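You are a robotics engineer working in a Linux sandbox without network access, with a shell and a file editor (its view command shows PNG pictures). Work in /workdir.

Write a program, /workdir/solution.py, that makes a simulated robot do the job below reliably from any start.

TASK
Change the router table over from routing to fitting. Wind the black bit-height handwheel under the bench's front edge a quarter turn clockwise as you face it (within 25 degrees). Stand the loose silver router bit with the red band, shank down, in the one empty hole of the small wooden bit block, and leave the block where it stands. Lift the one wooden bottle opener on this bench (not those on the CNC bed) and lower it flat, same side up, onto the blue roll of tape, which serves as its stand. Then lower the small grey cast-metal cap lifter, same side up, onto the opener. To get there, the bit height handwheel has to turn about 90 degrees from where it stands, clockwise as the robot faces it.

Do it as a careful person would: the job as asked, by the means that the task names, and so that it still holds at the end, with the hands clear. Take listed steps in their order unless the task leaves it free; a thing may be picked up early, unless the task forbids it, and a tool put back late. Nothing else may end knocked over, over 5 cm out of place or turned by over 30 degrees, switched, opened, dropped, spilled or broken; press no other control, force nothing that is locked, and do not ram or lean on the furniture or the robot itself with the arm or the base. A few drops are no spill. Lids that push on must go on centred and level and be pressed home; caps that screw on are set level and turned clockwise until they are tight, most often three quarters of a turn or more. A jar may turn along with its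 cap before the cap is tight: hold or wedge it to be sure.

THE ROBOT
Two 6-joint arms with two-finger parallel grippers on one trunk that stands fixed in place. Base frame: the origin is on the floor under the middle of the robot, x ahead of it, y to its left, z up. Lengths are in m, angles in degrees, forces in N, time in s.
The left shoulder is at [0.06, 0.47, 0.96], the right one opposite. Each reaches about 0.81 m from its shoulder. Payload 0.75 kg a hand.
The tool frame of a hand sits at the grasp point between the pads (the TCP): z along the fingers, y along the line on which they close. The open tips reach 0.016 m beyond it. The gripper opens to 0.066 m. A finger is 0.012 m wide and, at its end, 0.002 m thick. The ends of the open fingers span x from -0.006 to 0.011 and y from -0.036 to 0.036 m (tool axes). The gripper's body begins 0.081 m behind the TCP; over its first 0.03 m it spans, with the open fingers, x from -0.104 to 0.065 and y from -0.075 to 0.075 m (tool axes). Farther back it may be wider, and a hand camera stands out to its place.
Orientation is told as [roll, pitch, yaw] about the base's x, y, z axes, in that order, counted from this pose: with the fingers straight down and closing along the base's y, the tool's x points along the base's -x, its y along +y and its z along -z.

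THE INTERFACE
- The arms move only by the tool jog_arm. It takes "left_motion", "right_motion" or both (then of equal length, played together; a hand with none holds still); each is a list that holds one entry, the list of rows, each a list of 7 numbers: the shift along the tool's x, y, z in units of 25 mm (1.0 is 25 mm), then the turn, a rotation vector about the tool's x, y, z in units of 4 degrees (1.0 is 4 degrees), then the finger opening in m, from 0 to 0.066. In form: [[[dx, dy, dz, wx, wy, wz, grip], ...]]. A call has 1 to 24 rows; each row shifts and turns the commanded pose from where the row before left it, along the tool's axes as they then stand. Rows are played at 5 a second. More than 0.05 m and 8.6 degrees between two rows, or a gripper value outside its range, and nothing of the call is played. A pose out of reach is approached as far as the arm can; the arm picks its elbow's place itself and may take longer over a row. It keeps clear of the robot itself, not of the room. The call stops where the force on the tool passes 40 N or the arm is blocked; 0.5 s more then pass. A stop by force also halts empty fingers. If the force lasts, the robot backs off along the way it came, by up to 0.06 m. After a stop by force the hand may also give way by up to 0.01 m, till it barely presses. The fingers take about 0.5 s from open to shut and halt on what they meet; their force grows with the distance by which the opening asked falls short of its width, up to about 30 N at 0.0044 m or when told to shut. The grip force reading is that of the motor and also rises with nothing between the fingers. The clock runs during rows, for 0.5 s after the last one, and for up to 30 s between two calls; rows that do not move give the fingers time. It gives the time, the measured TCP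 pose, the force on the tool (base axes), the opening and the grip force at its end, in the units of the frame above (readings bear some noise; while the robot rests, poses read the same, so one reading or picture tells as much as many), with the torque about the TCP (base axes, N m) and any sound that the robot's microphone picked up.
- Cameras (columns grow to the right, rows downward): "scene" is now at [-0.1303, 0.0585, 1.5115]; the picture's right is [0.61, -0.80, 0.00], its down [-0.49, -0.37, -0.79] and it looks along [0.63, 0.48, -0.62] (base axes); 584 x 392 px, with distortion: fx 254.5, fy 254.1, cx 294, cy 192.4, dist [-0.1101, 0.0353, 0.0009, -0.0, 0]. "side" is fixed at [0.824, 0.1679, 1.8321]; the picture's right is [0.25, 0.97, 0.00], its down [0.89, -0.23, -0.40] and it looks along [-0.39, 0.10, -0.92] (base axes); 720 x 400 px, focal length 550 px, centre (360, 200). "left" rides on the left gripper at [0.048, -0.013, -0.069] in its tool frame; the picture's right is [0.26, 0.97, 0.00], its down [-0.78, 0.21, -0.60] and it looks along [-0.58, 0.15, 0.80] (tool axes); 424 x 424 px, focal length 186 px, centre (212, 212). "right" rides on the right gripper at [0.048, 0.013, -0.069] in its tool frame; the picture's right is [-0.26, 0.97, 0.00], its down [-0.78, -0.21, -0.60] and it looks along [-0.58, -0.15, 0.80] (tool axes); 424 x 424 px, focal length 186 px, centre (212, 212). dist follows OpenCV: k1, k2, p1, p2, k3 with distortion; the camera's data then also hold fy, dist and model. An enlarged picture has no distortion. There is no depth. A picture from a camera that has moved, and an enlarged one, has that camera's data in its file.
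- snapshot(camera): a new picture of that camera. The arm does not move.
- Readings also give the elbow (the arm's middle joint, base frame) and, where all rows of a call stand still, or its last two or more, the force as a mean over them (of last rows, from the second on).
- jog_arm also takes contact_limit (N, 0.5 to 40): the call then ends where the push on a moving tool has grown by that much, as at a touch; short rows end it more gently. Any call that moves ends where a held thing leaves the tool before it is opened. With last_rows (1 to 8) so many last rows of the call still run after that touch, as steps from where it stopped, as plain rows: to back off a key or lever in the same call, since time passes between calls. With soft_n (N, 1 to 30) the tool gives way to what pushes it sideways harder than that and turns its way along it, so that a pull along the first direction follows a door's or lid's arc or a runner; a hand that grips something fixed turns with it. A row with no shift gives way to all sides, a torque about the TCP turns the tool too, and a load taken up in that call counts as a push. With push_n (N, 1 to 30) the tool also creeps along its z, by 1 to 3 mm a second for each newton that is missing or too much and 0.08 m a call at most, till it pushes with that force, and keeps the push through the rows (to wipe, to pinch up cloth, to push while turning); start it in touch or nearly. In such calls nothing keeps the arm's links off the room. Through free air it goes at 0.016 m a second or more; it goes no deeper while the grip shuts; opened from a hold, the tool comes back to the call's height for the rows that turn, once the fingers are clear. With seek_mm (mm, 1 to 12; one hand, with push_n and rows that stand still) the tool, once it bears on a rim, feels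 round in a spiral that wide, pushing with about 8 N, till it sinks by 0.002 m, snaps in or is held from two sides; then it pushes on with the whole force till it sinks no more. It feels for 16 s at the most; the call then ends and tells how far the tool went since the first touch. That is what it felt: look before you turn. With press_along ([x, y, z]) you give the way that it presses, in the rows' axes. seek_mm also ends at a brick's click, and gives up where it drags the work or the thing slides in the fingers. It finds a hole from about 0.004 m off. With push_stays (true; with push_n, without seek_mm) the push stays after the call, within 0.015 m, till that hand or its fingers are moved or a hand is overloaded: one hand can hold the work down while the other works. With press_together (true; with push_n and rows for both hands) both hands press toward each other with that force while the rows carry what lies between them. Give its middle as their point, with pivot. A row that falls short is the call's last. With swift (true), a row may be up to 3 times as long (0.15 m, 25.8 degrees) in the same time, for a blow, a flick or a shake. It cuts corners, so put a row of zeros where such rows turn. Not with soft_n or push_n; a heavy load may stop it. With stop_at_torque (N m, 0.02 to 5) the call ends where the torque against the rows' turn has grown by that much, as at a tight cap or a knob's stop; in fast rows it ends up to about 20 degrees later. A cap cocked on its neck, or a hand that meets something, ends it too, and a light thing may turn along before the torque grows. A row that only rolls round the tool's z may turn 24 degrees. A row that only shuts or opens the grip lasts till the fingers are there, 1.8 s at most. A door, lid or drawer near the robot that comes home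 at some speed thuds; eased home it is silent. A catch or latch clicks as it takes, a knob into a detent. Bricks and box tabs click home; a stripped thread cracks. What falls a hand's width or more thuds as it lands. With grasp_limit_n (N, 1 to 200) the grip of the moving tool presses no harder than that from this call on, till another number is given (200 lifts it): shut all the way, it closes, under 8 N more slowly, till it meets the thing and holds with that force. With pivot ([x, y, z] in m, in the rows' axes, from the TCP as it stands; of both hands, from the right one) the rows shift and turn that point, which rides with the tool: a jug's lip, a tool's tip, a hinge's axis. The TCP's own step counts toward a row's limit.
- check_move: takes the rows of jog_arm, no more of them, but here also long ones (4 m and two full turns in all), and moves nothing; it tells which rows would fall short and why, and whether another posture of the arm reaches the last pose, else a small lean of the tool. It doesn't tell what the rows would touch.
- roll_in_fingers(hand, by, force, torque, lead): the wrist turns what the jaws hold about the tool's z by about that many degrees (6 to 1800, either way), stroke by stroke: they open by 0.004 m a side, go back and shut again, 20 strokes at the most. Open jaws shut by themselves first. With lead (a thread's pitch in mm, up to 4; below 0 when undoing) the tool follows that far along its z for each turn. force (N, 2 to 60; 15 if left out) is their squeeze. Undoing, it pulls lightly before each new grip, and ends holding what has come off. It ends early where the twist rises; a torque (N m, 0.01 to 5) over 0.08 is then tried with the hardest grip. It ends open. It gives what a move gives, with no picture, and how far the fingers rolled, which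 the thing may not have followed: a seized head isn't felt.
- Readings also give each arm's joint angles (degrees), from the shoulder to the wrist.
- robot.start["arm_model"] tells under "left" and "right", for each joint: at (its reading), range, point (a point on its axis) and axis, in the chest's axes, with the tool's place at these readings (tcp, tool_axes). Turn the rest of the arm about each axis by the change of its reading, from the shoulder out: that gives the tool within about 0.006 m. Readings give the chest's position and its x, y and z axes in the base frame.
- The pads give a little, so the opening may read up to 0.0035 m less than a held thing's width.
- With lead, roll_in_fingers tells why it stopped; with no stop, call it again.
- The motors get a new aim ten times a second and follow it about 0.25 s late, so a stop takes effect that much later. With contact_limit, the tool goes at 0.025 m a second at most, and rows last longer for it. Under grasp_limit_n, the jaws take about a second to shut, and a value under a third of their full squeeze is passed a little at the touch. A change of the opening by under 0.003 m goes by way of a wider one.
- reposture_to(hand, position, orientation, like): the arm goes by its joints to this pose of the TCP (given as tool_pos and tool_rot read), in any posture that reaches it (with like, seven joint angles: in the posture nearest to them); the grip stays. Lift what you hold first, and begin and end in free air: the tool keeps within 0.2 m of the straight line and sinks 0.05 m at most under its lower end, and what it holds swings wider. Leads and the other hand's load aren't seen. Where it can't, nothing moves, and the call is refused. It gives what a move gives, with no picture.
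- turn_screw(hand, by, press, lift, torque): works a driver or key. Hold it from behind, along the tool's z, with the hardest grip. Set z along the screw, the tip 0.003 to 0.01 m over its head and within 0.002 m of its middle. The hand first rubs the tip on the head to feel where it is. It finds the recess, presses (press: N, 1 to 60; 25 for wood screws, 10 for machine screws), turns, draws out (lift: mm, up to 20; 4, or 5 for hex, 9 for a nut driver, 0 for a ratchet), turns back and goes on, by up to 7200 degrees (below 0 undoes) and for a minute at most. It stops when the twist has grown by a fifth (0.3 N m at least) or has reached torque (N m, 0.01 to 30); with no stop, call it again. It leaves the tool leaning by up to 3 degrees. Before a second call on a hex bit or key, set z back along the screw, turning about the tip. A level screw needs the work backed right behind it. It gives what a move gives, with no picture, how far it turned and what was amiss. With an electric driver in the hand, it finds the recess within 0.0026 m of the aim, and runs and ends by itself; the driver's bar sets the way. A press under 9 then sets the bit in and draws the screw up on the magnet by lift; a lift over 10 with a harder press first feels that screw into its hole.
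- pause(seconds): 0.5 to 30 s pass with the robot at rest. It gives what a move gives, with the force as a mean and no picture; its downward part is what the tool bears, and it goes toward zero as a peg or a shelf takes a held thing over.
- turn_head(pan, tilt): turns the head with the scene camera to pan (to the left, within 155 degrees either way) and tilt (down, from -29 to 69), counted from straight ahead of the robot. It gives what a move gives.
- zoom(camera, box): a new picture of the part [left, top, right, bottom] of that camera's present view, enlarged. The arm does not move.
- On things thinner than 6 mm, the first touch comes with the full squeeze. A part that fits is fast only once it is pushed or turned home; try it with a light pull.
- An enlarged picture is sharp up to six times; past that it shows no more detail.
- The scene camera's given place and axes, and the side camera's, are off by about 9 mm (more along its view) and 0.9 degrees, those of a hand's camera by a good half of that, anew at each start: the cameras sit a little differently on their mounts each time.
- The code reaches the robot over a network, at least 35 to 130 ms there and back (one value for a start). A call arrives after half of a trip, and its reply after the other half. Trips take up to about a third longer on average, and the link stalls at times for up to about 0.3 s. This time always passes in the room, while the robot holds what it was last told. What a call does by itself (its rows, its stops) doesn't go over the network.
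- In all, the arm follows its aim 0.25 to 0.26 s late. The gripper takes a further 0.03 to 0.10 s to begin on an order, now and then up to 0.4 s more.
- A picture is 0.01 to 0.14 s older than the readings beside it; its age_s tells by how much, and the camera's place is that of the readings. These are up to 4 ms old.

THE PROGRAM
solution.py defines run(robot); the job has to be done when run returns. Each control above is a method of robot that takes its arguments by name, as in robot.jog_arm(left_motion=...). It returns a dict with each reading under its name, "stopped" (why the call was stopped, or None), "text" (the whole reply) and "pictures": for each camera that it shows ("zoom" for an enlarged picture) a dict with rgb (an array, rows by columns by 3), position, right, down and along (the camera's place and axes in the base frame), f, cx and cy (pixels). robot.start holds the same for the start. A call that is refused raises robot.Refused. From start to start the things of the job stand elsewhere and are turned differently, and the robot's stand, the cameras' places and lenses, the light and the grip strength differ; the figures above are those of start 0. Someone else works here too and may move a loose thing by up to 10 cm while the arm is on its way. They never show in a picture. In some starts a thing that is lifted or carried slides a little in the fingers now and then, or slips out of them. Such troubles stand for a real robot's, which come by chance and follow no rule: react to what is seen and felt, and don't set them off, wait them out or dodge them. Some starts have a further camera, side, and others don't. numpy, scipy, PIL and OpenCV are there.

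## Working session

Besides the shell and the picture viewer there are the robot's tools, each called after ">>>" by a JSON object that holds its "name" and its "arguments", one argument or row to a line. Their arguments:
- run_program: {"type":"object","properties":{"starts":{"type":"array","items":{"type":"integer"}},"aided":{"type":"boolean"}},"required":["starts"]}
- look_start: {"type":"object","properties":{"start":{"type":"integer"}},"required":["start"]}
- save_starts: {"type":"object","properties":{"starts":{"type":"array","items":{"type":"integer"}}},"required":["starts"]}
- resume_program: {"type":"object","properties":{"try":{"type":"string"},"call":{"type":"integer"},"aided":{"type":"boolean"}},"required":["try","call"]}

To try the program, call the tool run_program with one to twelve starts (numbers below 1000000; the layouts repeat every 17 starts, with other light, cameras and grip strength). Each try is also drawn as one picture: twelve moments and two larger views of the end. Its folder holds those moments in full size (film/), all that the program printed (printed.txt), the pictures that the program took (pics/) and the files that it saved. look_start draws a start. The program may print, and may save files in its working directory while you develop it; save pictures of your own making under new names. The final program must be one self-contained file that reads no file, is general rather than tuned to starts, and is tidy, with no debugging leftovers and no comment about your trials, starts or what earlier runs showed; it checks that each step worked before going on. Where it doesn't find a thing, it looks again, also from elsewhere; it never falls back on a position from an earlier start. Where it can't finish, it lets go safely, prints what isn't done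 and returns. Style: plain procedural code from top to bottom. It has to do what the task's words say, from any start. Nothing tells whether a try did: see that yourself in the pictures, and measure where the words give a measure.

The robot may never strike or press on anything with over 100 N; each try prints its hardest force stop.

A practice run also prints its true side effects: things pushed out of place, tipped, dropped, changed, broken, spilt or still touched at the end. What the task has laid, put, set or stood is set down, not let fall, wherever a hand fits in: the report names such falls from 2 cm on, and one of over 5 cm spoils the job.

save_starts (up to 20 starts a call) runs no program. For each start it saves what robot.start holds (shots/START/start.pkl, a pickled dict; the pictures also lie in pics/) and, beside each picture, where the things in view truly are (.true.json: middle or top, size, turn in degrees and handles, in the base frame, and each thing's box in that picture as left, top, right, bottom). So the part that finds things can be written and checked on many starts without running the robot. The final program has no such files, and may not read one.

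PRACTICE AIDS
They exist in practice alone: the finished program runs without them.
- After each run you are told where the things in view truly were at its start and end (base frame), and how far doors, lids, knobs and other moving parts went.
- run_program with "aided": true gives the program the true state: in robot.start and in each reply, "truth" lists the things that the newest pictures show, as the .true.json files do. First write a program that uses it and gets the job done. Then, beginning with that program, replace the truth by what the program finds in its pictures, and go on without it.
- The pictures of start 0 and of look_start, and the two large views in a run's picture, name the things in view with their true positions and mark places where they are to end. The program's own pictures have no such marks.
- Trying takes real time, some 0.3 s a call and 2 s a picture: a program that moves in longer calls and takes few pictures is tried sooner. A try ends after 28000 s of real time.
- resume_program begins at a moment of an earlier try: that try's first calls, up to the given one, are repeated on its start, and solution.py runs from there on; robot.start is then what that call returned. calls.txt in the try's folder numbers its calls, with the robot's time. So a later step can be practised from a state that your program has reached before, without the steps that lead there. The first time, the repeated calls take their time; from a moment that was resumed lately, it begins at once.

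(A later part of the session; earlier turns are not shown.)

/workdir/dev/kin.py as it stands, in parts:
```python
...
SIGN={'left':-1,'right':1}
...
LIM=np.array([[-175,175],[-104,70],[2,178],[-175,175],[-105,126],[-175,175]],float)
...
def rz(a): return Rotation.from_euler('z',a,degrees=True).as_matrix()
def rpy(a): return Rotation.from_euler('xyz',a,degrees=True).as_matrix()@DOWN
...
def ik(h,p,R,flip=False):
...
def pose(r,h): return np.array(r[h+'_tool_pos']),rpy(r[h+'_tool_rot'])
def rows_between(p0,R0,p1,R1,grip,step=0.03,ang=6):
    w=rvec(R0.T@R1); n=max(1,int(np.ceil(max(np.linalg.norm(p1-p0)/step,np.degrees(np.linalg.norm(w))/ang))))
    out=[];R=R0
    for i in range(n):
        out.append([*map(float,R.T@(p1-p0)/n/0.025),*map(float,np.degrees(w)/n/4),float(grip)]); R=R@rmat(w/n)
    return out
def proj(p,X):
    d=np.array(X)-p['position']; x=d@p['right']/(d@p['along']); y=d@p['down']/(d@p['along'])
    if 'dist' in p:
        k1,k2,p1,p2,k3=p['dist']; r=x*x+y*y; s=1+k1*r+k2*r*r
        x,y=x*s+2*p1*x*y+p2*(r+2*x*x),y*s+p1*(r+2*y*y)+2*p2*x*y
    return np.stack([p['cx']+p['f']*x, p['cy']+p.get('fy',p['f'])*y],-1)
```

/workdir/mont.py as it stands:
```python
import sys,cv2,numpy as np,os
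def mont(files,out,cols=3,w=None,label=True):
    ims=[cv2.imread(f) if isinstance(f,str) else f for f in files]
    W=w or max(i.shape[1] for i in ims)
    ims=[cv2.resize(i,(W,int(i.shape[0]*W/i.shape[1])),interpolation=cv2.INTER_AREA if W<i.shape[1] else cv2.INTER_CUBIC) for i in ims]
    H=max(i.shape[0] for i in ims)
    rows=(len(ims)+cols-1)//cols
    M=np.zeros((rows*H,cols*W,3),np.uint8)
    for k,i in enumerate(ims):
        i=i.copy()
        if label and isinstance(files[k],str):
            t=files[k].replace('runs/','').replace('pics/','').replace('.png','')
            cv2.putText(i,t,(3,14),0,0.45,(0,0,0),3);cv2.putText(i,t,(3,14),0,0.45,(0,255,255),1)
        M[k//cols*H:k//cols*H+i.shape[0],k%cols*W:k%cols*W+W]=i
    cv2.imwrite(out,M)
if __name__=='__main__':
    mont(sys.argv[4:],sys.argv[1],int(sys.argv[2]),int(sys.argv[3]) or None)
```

View /workdir/v/a.png

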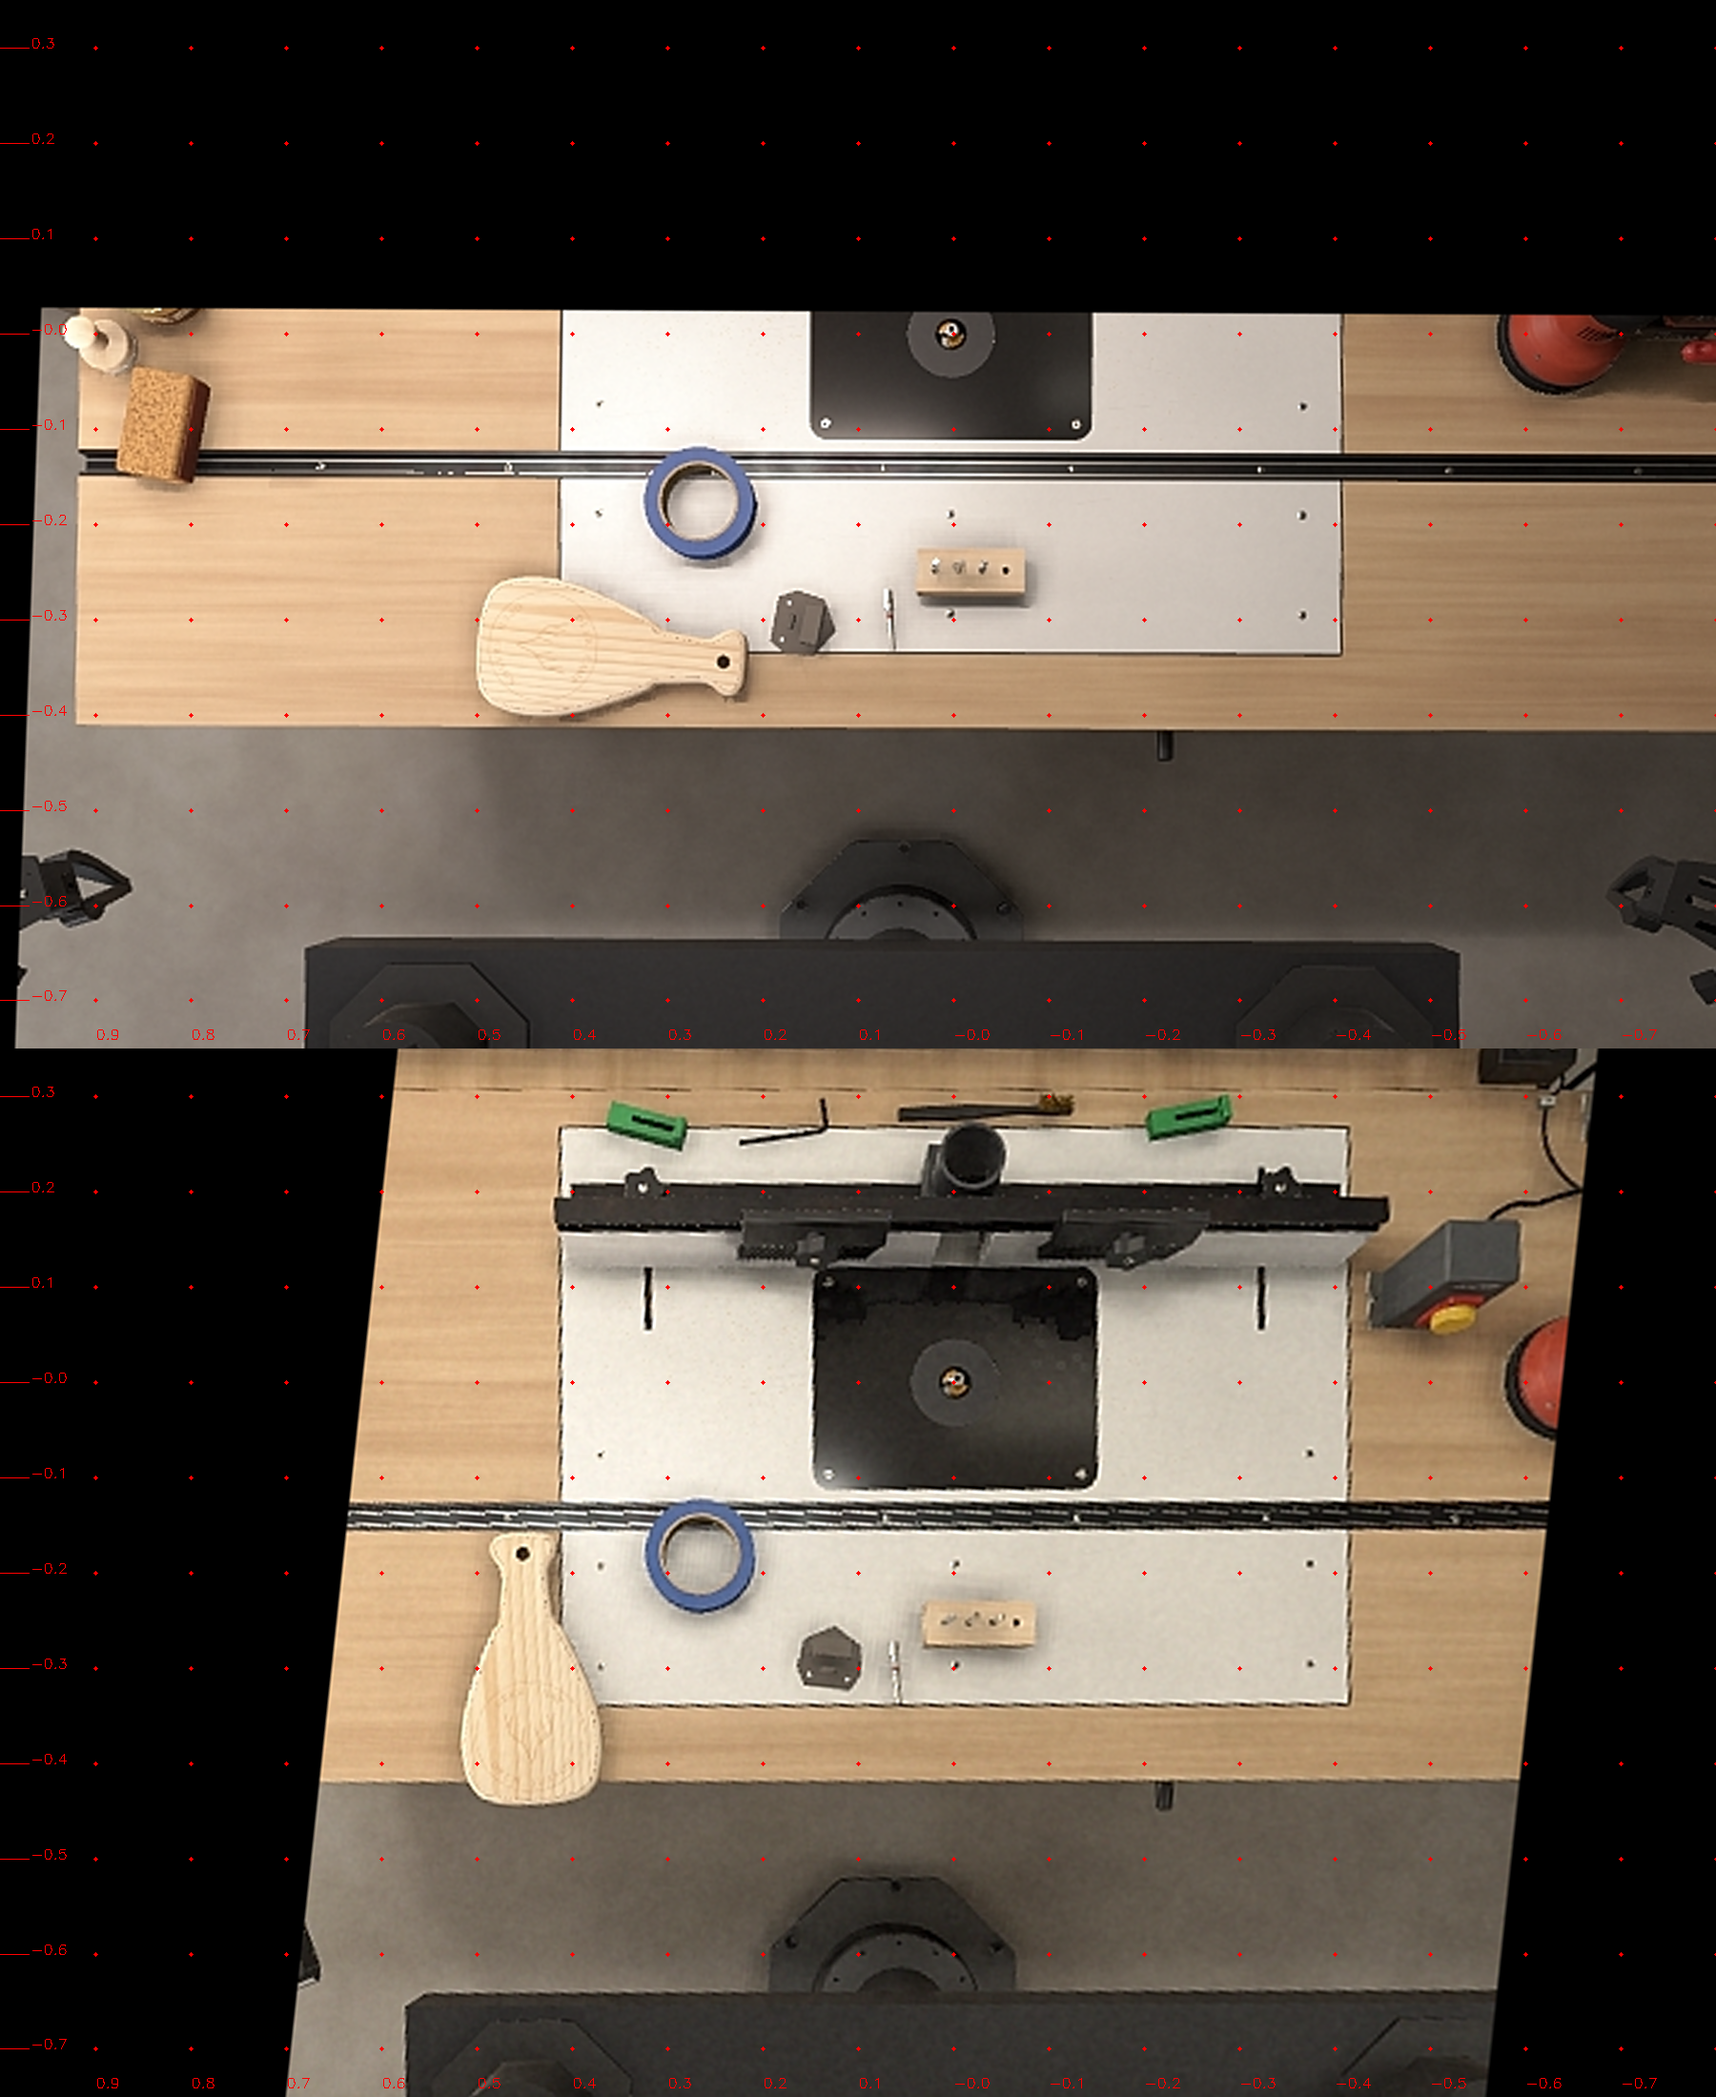

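```bash
cd /workdir; cat >> dev/kin.py <<'E'
CMD={}
def init(robot):
    for h in SIGN: CMD[h]=[*pose(robot.start,h),0.066]
def go(robot,h,p1=None,R1=None,grip=None,extra=0,step=0.03,ang=6,**k):
    c=CMD[h]; p1=c[0] if p1 is None else np.array(p1,float); R1=c[1] if R1 is None else R1; grip=c[2] if grip is None else grip
    rows=rows_between(c[0],c[1],p1,R1,grip,step,ang)+[[0,0,0,0,0,0,grip]]*extra
    for i in range(0,len(rows),24):
        r=robot.jog_arm(**{h+'_motion':[rows[i:i+24]]},**k)
        if r['stopped']: print('STOP',r['stopped']); break
    CMD[h]=[p1,R1,grip]
    return r
def zoom_at(robot,cam,p,X,k):
    H,W=p['rgb'].shape[:2]; u,v=proj(p,X)
    u=np.clip(u,W/k/2,W-W/k/2); v=np.clip(v,H/k/2,H-H/k/2)
    return robot.zoom(camera=cam,box=[int(u-W/k/2),int(v-H/k/2),int(u+W/k/2),int(v+H/k/2)])['pictures']['zoom']
def snap(robot,cam): return robot.snapshot(camera=cam)['pictures'][cam]
def park(robot,h): return go(robot,h,[0.27,-0.62*SIGN[h],1.1],rpy([0,0,-20*SIGN[h]]),step=0.04)
def aim(robot,X):
    c=np.array(X)-[-0.12,0,1.5]
    robot.turn_head(pan=float(np.degrees(np.arctan2(c[1],c[0]))),tilt=float(np.degrees(np.arctan2(-c[2],np.hypot(*c[:2])))))
E
cat > dev/e3.py <<'E'
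def run(robot):
    r=robot.start; init(robot)
    T={t['name']:t for t in r['truth']}
    O=np.array(T['bit height handwheel']['pivot'])+[0.389,0.24,0.085]
    park(robot,'left'); aim(robot,O+[-0.25,0,0])
    sc=snap(robot,'scene'); sd=snap(robot,'side')
    h='right'
    P=O+[-0.22,-0.22,0.05]
    for g in (0.066,0.03,0.0):
        r=go(robot,h,P,rpy([0,0,60]),g,extra=5)
        p=snap(robot,h)
        zoom_at(robot,h,p,pose(r,h)[0],2)
        zoom_at(robot,h,p,pose(r,h)[0],4)
    P=O+[-0.2,-0.1,0.3]
    for R in (rpy([0,-90,0]),rpy([0,-90,0])@rz(90)):
      for g in (0.066,0.0):
        r=go(robot,h,P,R,g,extra=5)
        X=pose(r,h)[0]-0.04*R[:,2]
        zoom_at(robot,'side',sd,X,2)
        zoom_at(robot,'side',sd,X,5)
        print(r['text'])
E
cat dev/kin.py dev/e3.py > solution.py
```

```text
(no output)
```

>>> {"name": "run_program", "arguments": {
  "starts": [2],
  "aided": true
}}

```text
start 2: the program ran to its end; ended at 27 s after 28 calls; force stops 0; side effects: none; picture: runs/005_start2/film.png
truly, at the start (base frame, m): bit height handwheel middle [0.425, -0.31, 0.749], turned to -0.0 degrees (shut 0.0, open 360.0); straight bit middle [0.522, -0.008, 0.834], turned 90.0 degrees; fourth bit hole top [0.57, -0.126, 0.838], turned 0.0 degrees; rounded bottle opener middle [0.486, 0.281, 0.839], turned 85.0 degrees; masking tape middle [0.641, 0.19, 0.842], turned 3.0 degrees; cast cap lifter middle [0.517, 0.082, 0.841], turned 169.0 degrees; ball-nose bit middle [0.57, -0.102, 0.871], turned 0.0 degrees; v-groove bit middle [0.57, -0.078, 0.869], turned 0.0 degrees; end mill middle [0.57, -0.054, 0.871], turned 0.0 degrees; bit block middle [0.57, -0.09, 0.845], turned -90.0 degrees
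truly, at the end (base frame, m): bit height handwheel middle [0.425, -0.31, 0.749], turned to -0.0 degrees (shut 0.0, open 360.0); straight bit middle [0.522, -0.008, 0.834], turned 90.0 degrees; fourth bit hole top [0.57, -0.126, 0.838], turned 0.0 degrees; rounded bottle opener middle [0.486, 0.281, 0.839], turned 85.0 degrees; masking tape middle [0.641, 0.19, 0.842], turned 3.0 degrees; cast cap lifter middle [0.517, 0.082, 0.841], turned 169.0 degrees; v-groove bit middle [0.57, -0.078, 0.869], turned 0.0 degrees; ball-nose bit middle [0.57, -0.102, 0.871], turned 0.0 degrees; end mill middle [0.57, -0.054, 0.871], turned 0.0 degrees; bit block middle [0.57, -0.09, 0.845], turned -90.0 degrees; infeed featherboard knob middle [0.916, -0.22, 0.918], turned to 0.0 degrees (shut 0.0, open 180.0); round-over bit middle [0.825, -0.07, 0.826], turned to 0.0 degrees (shut 0.0, open 360.0); infeed featherboard middle [0.938, -0.219, 0.907], slid to 0.0 (shut 0.0, open 0.022); outfeed featherboard knob middle [0.916, 0.08, 0.918], turned to 0.0 degrees (shut 0.0, open 180.0); router fence middle [0.965, -0.07, 0.869], slid to 0.0 (shut 0.0, open 0.113)
truly, parts that move: bit height handwheel turns from 0 (shut) to 360 (open) degrees: -0 at the start, -0 to -0 on the way, -0 at the end; round-over bit turns from 0 (shut) to 360 (open) degrees: 0 at the start, 0 to 0 on the way, 0 at the end; infeed featherboard knob turns from 0 (shut) to 180 (open) degrees: 0 at the start, 0 to 0 on the way, 0 at the end; infeed featherboard slides from 0 (shut) to 22 (open) mm: 0 at the start, 0 to 0 on the way, 0 at the end; router switch turns from 0 (shut) to 30 (open) degrees: -0 at the start, -0 to -0 on the way, -0 at the end; router fence slides from 0 (shut) to 113 (open) mm: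 0 at the start, 0 to 0 on the way, 0 at the end; guide bearing turns from 0 (shut) to 360 (open) degrees: 0 at the start, 0 to 0 on the way, 0 at the end; outfeed featherboard knob turns from 0 (shut) to 180 (open) degrees: 0 at the start, 0 to 0 on the way, 0 at the end
ent: [0.0, 0.05, 0.03]
left_grip_width: 0.066
left_grasp_force: 0.0
left_joint angles: [-37.2, -18.7, 0.0, 102.1, 1.2, 97.3, -16.9]
left_elbow: [0.029, 0.446, 1.263]
right_tool_pos: [0.6239, -0.1726, 1.1339]
right_tool_rot: [86.5, -89.5, -86.5]
right_ft_force: [-7.6, -7.5, 1.1]
right_mean force: [-9.13, -8.71, 0.79]
right_moment: [0.06, 0.19, 0.22]
right_grip_width: 0.0
right_grasp_force: 23.9
right_joint angles: [39.3, 24.7, 0.0, 79.5, -106.6, 41.4, 112.2]
right_elbow: [0.1989, -0.3559, 1.2082]
right joints allow a turn about the tool's z of: [60.0, -280.0]
chest position: [-0.0, -0.0001, 0.96]
chest axes: [[1.0, 0.0, 0.0], [0.0, 1.0, 0.0], [0.0, 0.0, 1.0]]
head pan, tilt: [-5.7, 43.9]
time_s: 24.4
left_tool_pos: [0.2664, 0.6217, 1.098]
left_tool_rot: [-1.3, 0.3, 20.2]
left_ft_force: [-3.3, -1.5, -1.3]
left_moment: [0.02, 0.07, 0.02]
left_grip_width: 0.066
left_grasp_force: 0.1
left_joint angles: [-37.3, -18.6, 0.0, 102.1, 1.2, 97.3, -16.9]
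left_elbow: [0.029, 0.446, 1.263]
right_tool_pos: [0.6254, -0.172, 1.1334]
right_tool_rot: [89.2, -24.5, -90.1]
right_ft_force: [-14.2, -11.8, -2.5]
right_moment: [-0.16, -0.16, -0.29]
right_grip_width: 0.066
right_grasp_force: 0.1
right_joint angles: [39.3, 25.1, 0.0, 78.5, -104.7, 41.4, 175.3]
right_elbow: [0.2, -0.3549, 1.206]
right hand out of reach, approached as far as the arm can: row 12 (row 12: joint 6 at its end (1 is at the shoulder); short by 0.001 m and 5.0 degrees)
right joints allow a turn about the tool's z of: [0.0, -350.0]
chest position: [-0.0, -0.0001, 0.96]
chest axes: [[1.0, 0.0, 0.0], [0.0, 1.0, 0.0], [0.0, 0.0, 1.0]]
head pan, tilt: [-5.7, 43.9]
time_s: 26.7
left_tool_pos: [0.2665, 0.6217, 1.098]
left_tool_rot: [-1.3, 0.3, 20.2]
left_ft_force: [-2.9, -1.2, -0.3]
left_mean force: [-2.39, -2.12, -0.84]
left_moment: [-0.02, 0.03, 0.06]
left_grip_width: 0.066
left_grasp_force: 0.1
left_joint angles: [-37.3, -18.6, 0.0, 102.0, 1.2, 97.3, -16.9]
left_elbow: [0.029, 0.446, 1.263]
right_tool_pos: [0.6254, -0.1702, 1.133]
right_tool_rot: [89.2, -24.3, -90.0]
right_ft_force: [-11.6, -10.1, -1.8]
right_mean force: [-12.32, -11.16, -1.74]
right_moment: [-0.08, -0.01, 0.2]
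right_grip_width: 0.0
right_grasp_force: 23.2
right_joint angles: [39.5, 25.3, 0.0, 78.3, -104.6, 41.4, 175.5]
right_elbow: [0.2, -0.3542, 1.2058]
right joints allow a turn about the tool's z of: [0.0, -350.0]
chest position: [-0.0, -0.0001, 0.96]
chest axes: [[1.0, 0.0, 0.0], [0.0, 1.0, 0.0], [0.0, 0.0, 1.0]]
head pan, tilt: [-5.7, 43.9]
```

```bash
cd /workdir; d=$(ls -d runs/* | tail -1); python3 mont.py v/a.png 3 560 $(ls $d/pics/*.png | grep -v 000_ | tail -n +3 | head -9);  python3 mont.py v/b.png 2 720 $(ls $d/pics/*.png | tail -8)
```

```text
(no output)
```

View /workdir/v/a.png

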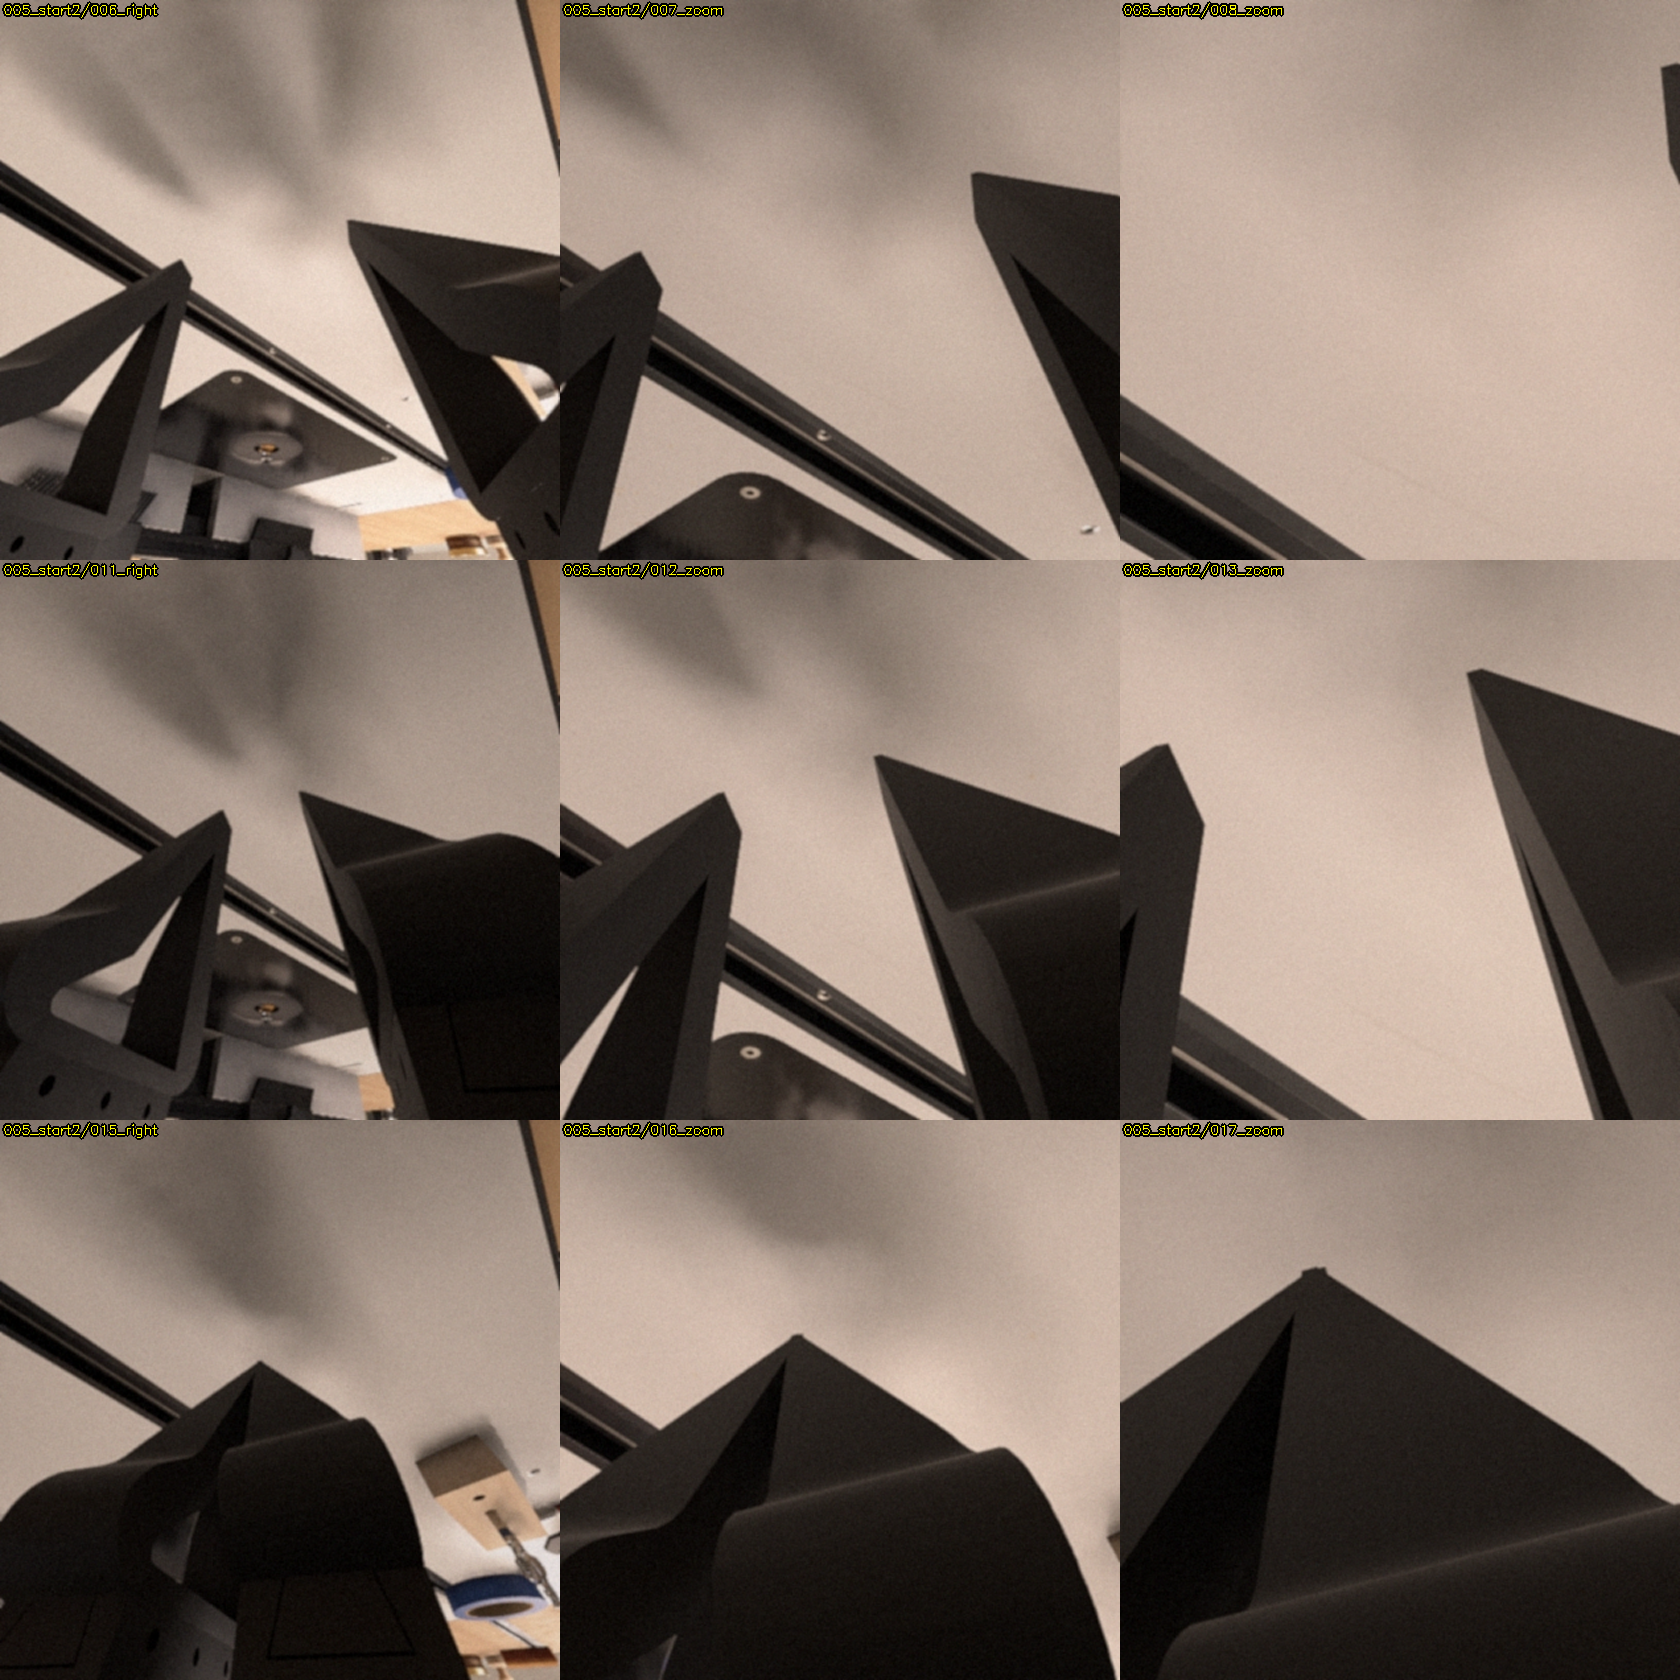

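View /workdir/v/b.png

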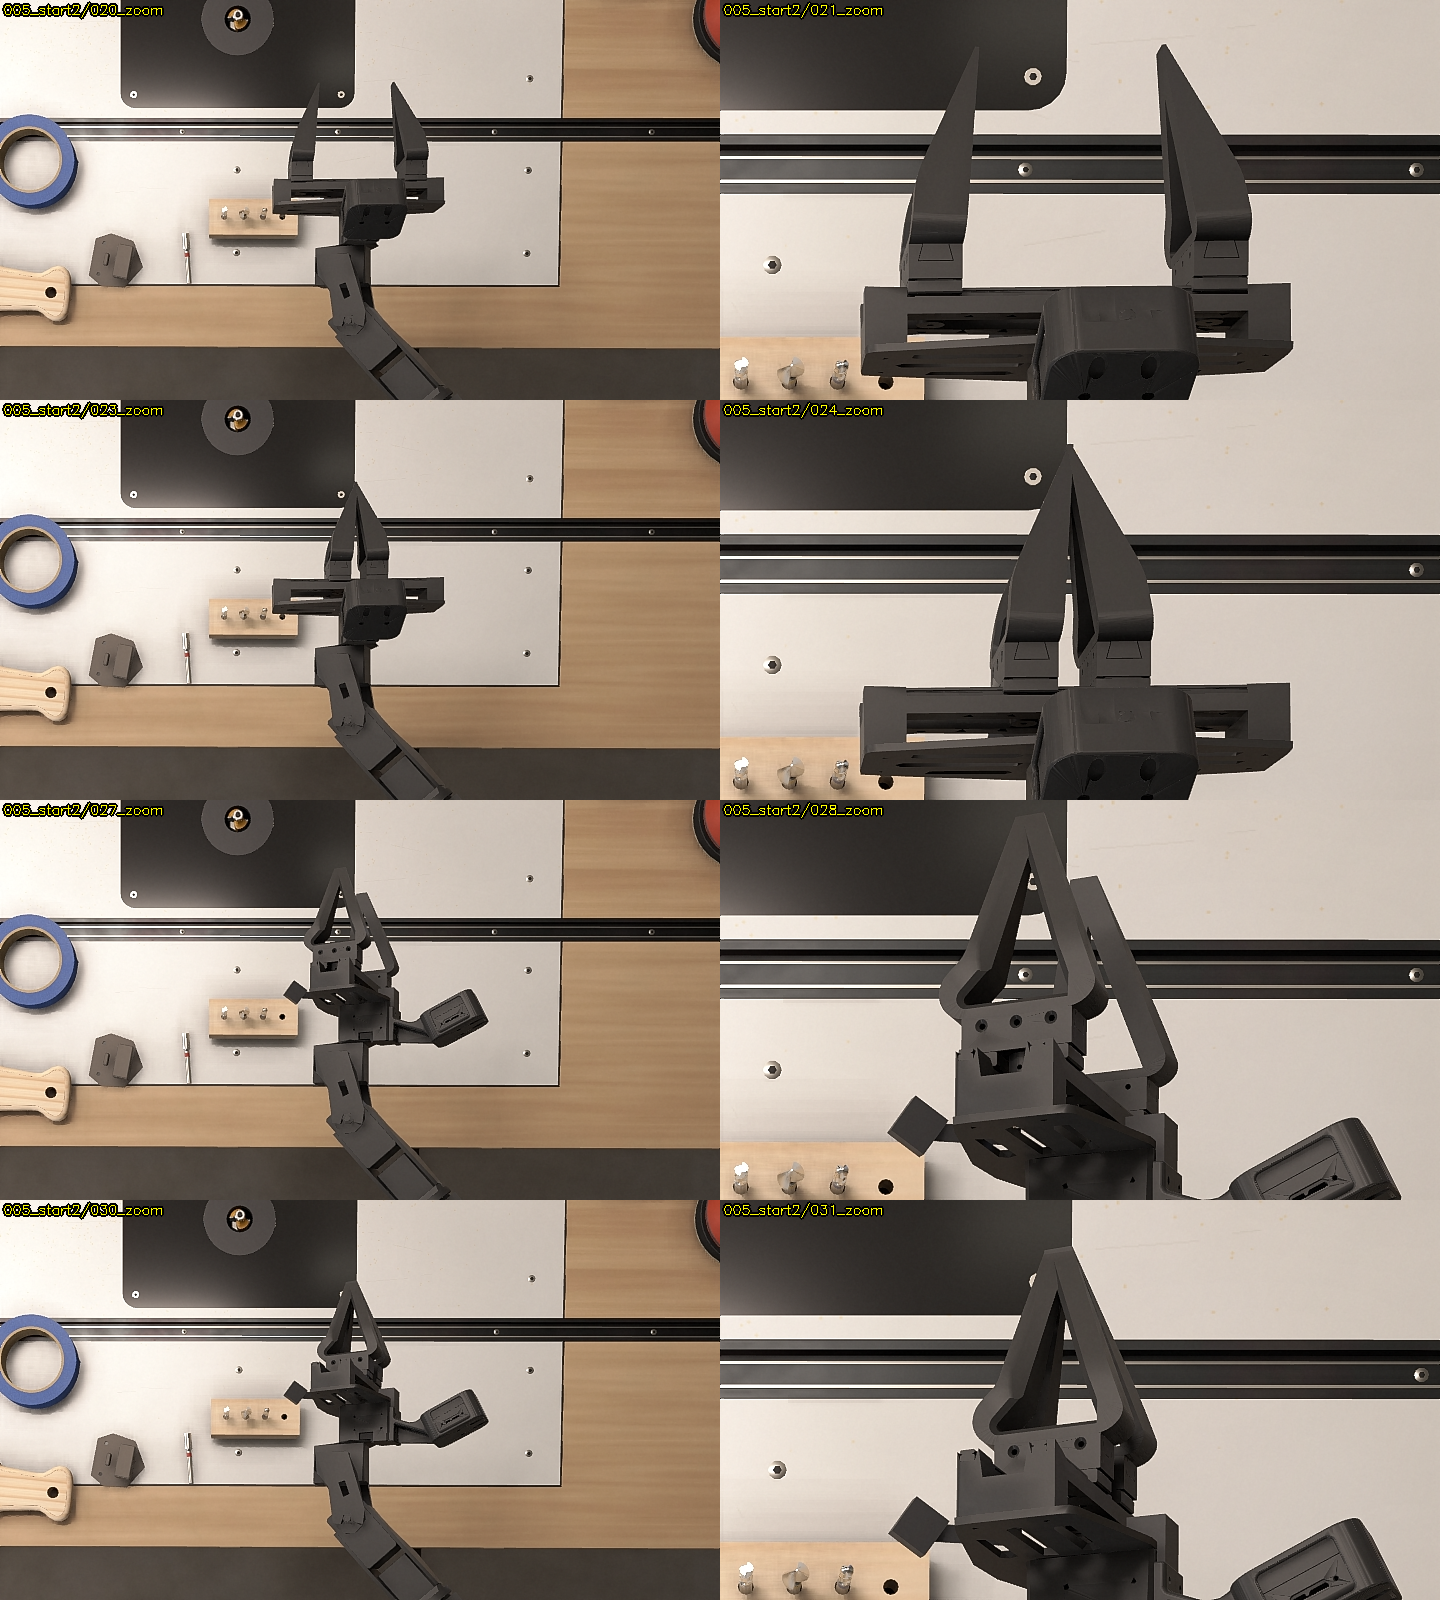

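```bash
cd /workdir; cat > dev/e4.py <<'E'
def run(robot):
    r=robot.start; init(robot)
    T={t['name']:t for t in r['truth']}
    O=np.array(T['bit height handwheel']['pivot'])+[0.389,0.24,0.085]
    park(robot,'left'); park(robot,'right'); aim(robot,O+[-0.25,0,0])
    sc=snap(robot,'scene'); sd=snap(robot,'side')
    for cam,p in (('scene',sc),('side',sd)):
        for y in (-0.25,0.25): zoom_at(robot,cam,p,O+[-0.17,y,0],3 if cam=='scene' else 1.8)
    rng=np.random.default_rng(1); log=[]
    for h in ('right','left'):
        s=SIGN[h]
        for g in (0.066,0.04,0.015):
            r=go(robot,h,O+[-0.24,-0.25*s,0.09 if s<0 else 0.06],rpy([0,0,60*s]),g,extra=4)
            p=snap(robot,h); log.append(dict(h=h,r=r,hand=p,hz=zoom_at(robot,h,p,pose(r,h)[0],2),kind='eye'))
        go(robot,h,CMD[h][0]+[0,0,0.08],grip=0.066)
        n=0
        while n<26:
            P=O+[rng.uniform(-0.35,-0.12),rng.uniform(-0.35,0.1)*s,rng.uniform(0.14,0.22)]
            R=rpy([0,-rng.uniform(-25,50),s*rng.uniform(-20,80)])
            q=ik(h,P,R)
            if q is None or (q<LIM[:,0]+15).any() or (q>LIM[:,1]-15).any() or q[4]<20 or q[2]<35: continue
            n+=1
            r=go(robot,h,P,R,extra=3)
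            if r['stopped']: break
            e=dict(h=h,r=r,hand=snap(robot,h),kind='pose')
            if n<=6: e['sc']=zoom_at(robot,'scene',sc,P,4); e['sd']=zoom_at(robot,'side',sd,P,4)
            log.append(e)
        park(robot,h)
    pickle.dump(log,open('log.pkl','wb'))
E
cat dev/kin.py dev/e4.py > solution.py
```

```text
(no output)
```

>>> {"name": "run_program", "arguments": {
  "starts": [2,3,14],
  "aided": true
}}

```text
start 2: the program ran to its end; ended at 182 s after 159 calls; force stops 0; side effects: none; picture: runs/006_start2/film.png
truly, at the start (base frame, m): bit height handwheel middle [0.425, -0.31, 0.749], turned to -0.0 degrees (shut 0.0, open 360.0); straight bit middle [0.522, -0.008, 0.834], turned 90.0 degrees; fourth bit hole top [0.57, -0.126, 0.838], turned 0.0 degrees; rounded bottle opener middle [0.486, 0.281, 0.839], turned 85.0 degrees; masking tape middle [0.641, 0.19, 0.842], turned 3.0 degrees; cast cap lifter middle [0.517, 0.082, 0.841], turned 169.0 degrees; ball-nose bit middle [0.57, -0.102, 0.871], turned 0.0 degrees; v-groove bit middle [0.57, -0.078, 0.869], turned 0.0 degrees; end mill middle [0.57, -0.054, 0.871], turned 0.0 degrees; bit block middle [0.57, -0.09, 0.845], turned -90.0 degrees
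truly, at the end (base frame, m): bit height handwheel middle [0.425, -0.31, 0.749], turned to -0.0 degrees (shut 0.0, open 360.0); straight bit middle [0.522, -0.008, 0.834], turned 90.0 degrees; fourth bit hole top [0.57, -0.126, 0.838], turned 0.0 degrees; rounded bottle opener middle [0.486, 0.281, 0.839], turned 85.0 degrees; masking tape middle [0.716, 0.174, 0.842], turned 0.0 degrees; cast cap lifter middle [0.517, 0.082, 0.841], turned 169.0 degrees
truly, parts that move: bit height handwheel turns from 0 (shut) to 360 (open) degrees: -0 at the start, -0 to -0 on the way, -0 at the end; infeed featherboard knob turns from 0 (shut) to 180 (open) degrees: 0 at the start, 0 to 0 on the way, 0 at the end; guide bearing turns from 0 (shut) to 360 (open) degrees: 0 at the start, 0 to 0 on the way, 0 at the end; round-over bit turns from 0 (shut) to 360 (open) degrees: 0 at the start, 0 to 0 on the way, 0 at the end; router lift slides from -18 (shut) to 3 (open) mm: -0 at the start, -0 to -0 on the way, -0 at the end; router switch turns from 0 (shut) to 30 (open) degrees: -0 at the start, -0 to -0 on the way, -0 at the end; infeed featherboard slides from 0 (shut) to 22 (open) mm: 0 at the start, 0 to 0 on the way, 0 at the end; router fence slides from 0 (shut) to 113 (open) mm: 0 at the start, 0 to 0 on the way, 0 at the end

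start 3: the program ran to its end; ended at 184 s after 159 calls; force stops 0; side effects: none; picture: runs/006_start3/film.png
truly, at the start (base frame, m): bit height handwheel middle [0.325, -0.31, 0.749], turned to -0.0 degrees (shut 0.0, open 360.0); straight bit middle [0.422, -0.007, 0.834], turned 90.0 degrees; fourth bit hole top [0.47, -0.126, 0.838], turned 0.0 degrees; rounded bottle opener middle [0.4, 0.26, 0.839], turned -90.0 degrees; masking tape middle [0.56, 0.295, 0.842], turned 101.0 degrees; cast cap lifter middle [0.472, 0.062, 0.841], turned -110.0 degrees; v-groove bit middle [0.47, -0.078, 0.869], turned 0.0 degrees; ball-nose bit middle [0.47, -0.102, 0.871], turned 0.0 degrees; end mill middle [0.47, -0.054, 0.871], turned 0.0 degrees; bit block middle [0.47, -0.09, 0.845], turned -90.0 degrees; round-over bit middle [0.725, -0.07, 0.826], turned to 0.0 degrees (shut 0.0, open 360.0)
truly, at the end (base frame, m): bit height handwheel middle [0.325, -0.31, 0.749], turned to -0.0 degrees (shut 0.0, open 360.0); straight bit middle [0.422, -0.007, 0.834], turned 90.0 degrees; fourth bit hole top [0.47, -0.126, 0.838], turned 0.0 degrees; rounded bottle opener middle [0.4, 0.26, 0.839], turned -90.0 degrees; masking tape middle [0.56, 0.295, 0.842], turned 101.0 degrees; cast cap lifter middle [0.472, 0.062, 0.841], turned -110.0 degrees; sanding block middle [0.62, 0.75, 0.844], turned -10.0 degrees
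truly, parts that move: bit height handwheel turns from 0 (shut) to 360 (open) degrees: -0 at the start, -0 to -0 on the way, -0 at the end; round-over bit turns from 0 (shut) to 360 (open) degrees: 0 at the start, 0 to 0 on the way, 0 at the end; infeed featherboard knob turns from 0 (shut) to 180 (open) degrees: 0 at the start, 0 to 0 on the way, 0 at the end; router switch turns from 0 (shut) to 30 (open) degrees: -0 at the start, -0 to -0 on the way, -0 at the end; infeed featherboard slides from 0 (shut) to 22 (open) mm: 0 at the start, 0 to 0 on the way, 0 at the end; sander switch slides from 0 (shut) to 14 (open) mm: 0 at the start, 0 to 0 on the way, 0 at the end; guide bearing turns from 0 (shut) to 360 (open) degrees: 0 at the start, 0 to 0 on the way, 0 at the end; outfeed featherboard knob turns from 0 (shut) to 180 (open) degrees: 0 at the start, 0 to 0 on the way, 0 at the end

start 14: the program ran to its end; ended at 199 s after 159 calls; force stops 0; side effects: none; picture: runs/006_start14/film.png
truly, at the start (base frame, m): bit height handwheel middle [0.375, -0.26, 0.749], turned to -0.0 degrees (shut 0.0, open 360.0); straight bit middle [0.472, 0.043, 0.834], turned 90.0 degrees; fourth bit hole top [0.52, -0.076, 0.838], turned 0.0 degrees; rounded bottle opener middle [0.442, 0.338, 0.839], turned -89.0 degrees; masking tape middle [0.591, 0.245, 0.842], turned -90.0 degrees; cast cap lifter middle [0.586, 0.096, 0.841], turned 69.0 degrees; v-groove bit middle [0.52, -0.028, 0.869], turned 0.0 degrees; ball-nose bit middle [0.52, -0.052, 0.871], turned 0.0 degrees; end mill middle [0.52, -0.004, 0.871], turned 0.0 degrees; bit block middle [0.52, -0.04, 0.845], turned -90.0 degrees
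truly, at the end (base frame, m): bit height handwheel middle [0.375, -0.26, 0.749], turned to -0.0 degrees (shut 0.0, open 360.0); straight bit middle [0.472, 0.043, 0.834], turned 90.0 degrees; fourth bit hole top [0.52, -0.076, 0.838], turned 0.0 degrees; rounded bottle opener middle [0.442, 0.338, 0.839], turned -89.0 degrees; masking tape middle [0.591, 0.245, 0.842], turned -90.0 degrees; cast cap lifter middle [0.586, 0.096, 0.841], turned 69.0 degrees
truly, parts that move: bit height handwheel turns from 0 (shut) to 360 (open) degrees: -0 at the start, -0 to -0 on the way, -0 at the end; infeed featherboard knob turns from 0 (shut) to 180 (open) degrees: 0 at the start, 0 to 0 on the way, 0 at the end; round-over bit turns from 0 (shut) to 360 (open) degrees: 0 at the start, 0 to 0 on the way, 0 at the end; router switch turns from 0 (shut) to 30 (open) degrees: -0 at the start, -0 to -0 on the way, -0 at the end; infeed featherboard slides from 0 (shut) to 22 (open) mm: 0 at the start, 0 to 0 on the way, 0 at the end; sander switch slides from 0 (shut) to 14 (open) mm: 0 at the start, 0 to 0 on the way, 0 at the end; guide bearing turns from 0 (shut) to 360 (open) degrees: 0 at the start, 0 to 0 on the way, 0 at the end; router fence slides from 0 (shut) to 113 (open) mm: 0 at the start, 0 to 0 on the way, 0 at the end
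```

```bash
cd /workdir; d=$(ls -d runs/* | tail -1); ls $d; python3 mont.py v/a.png 5 400 $(ls $d/pics/*right.png | head -15)
```

```text
calls.txt
film
film.png
log.pkl
pics
printed.txt
solution.py
```

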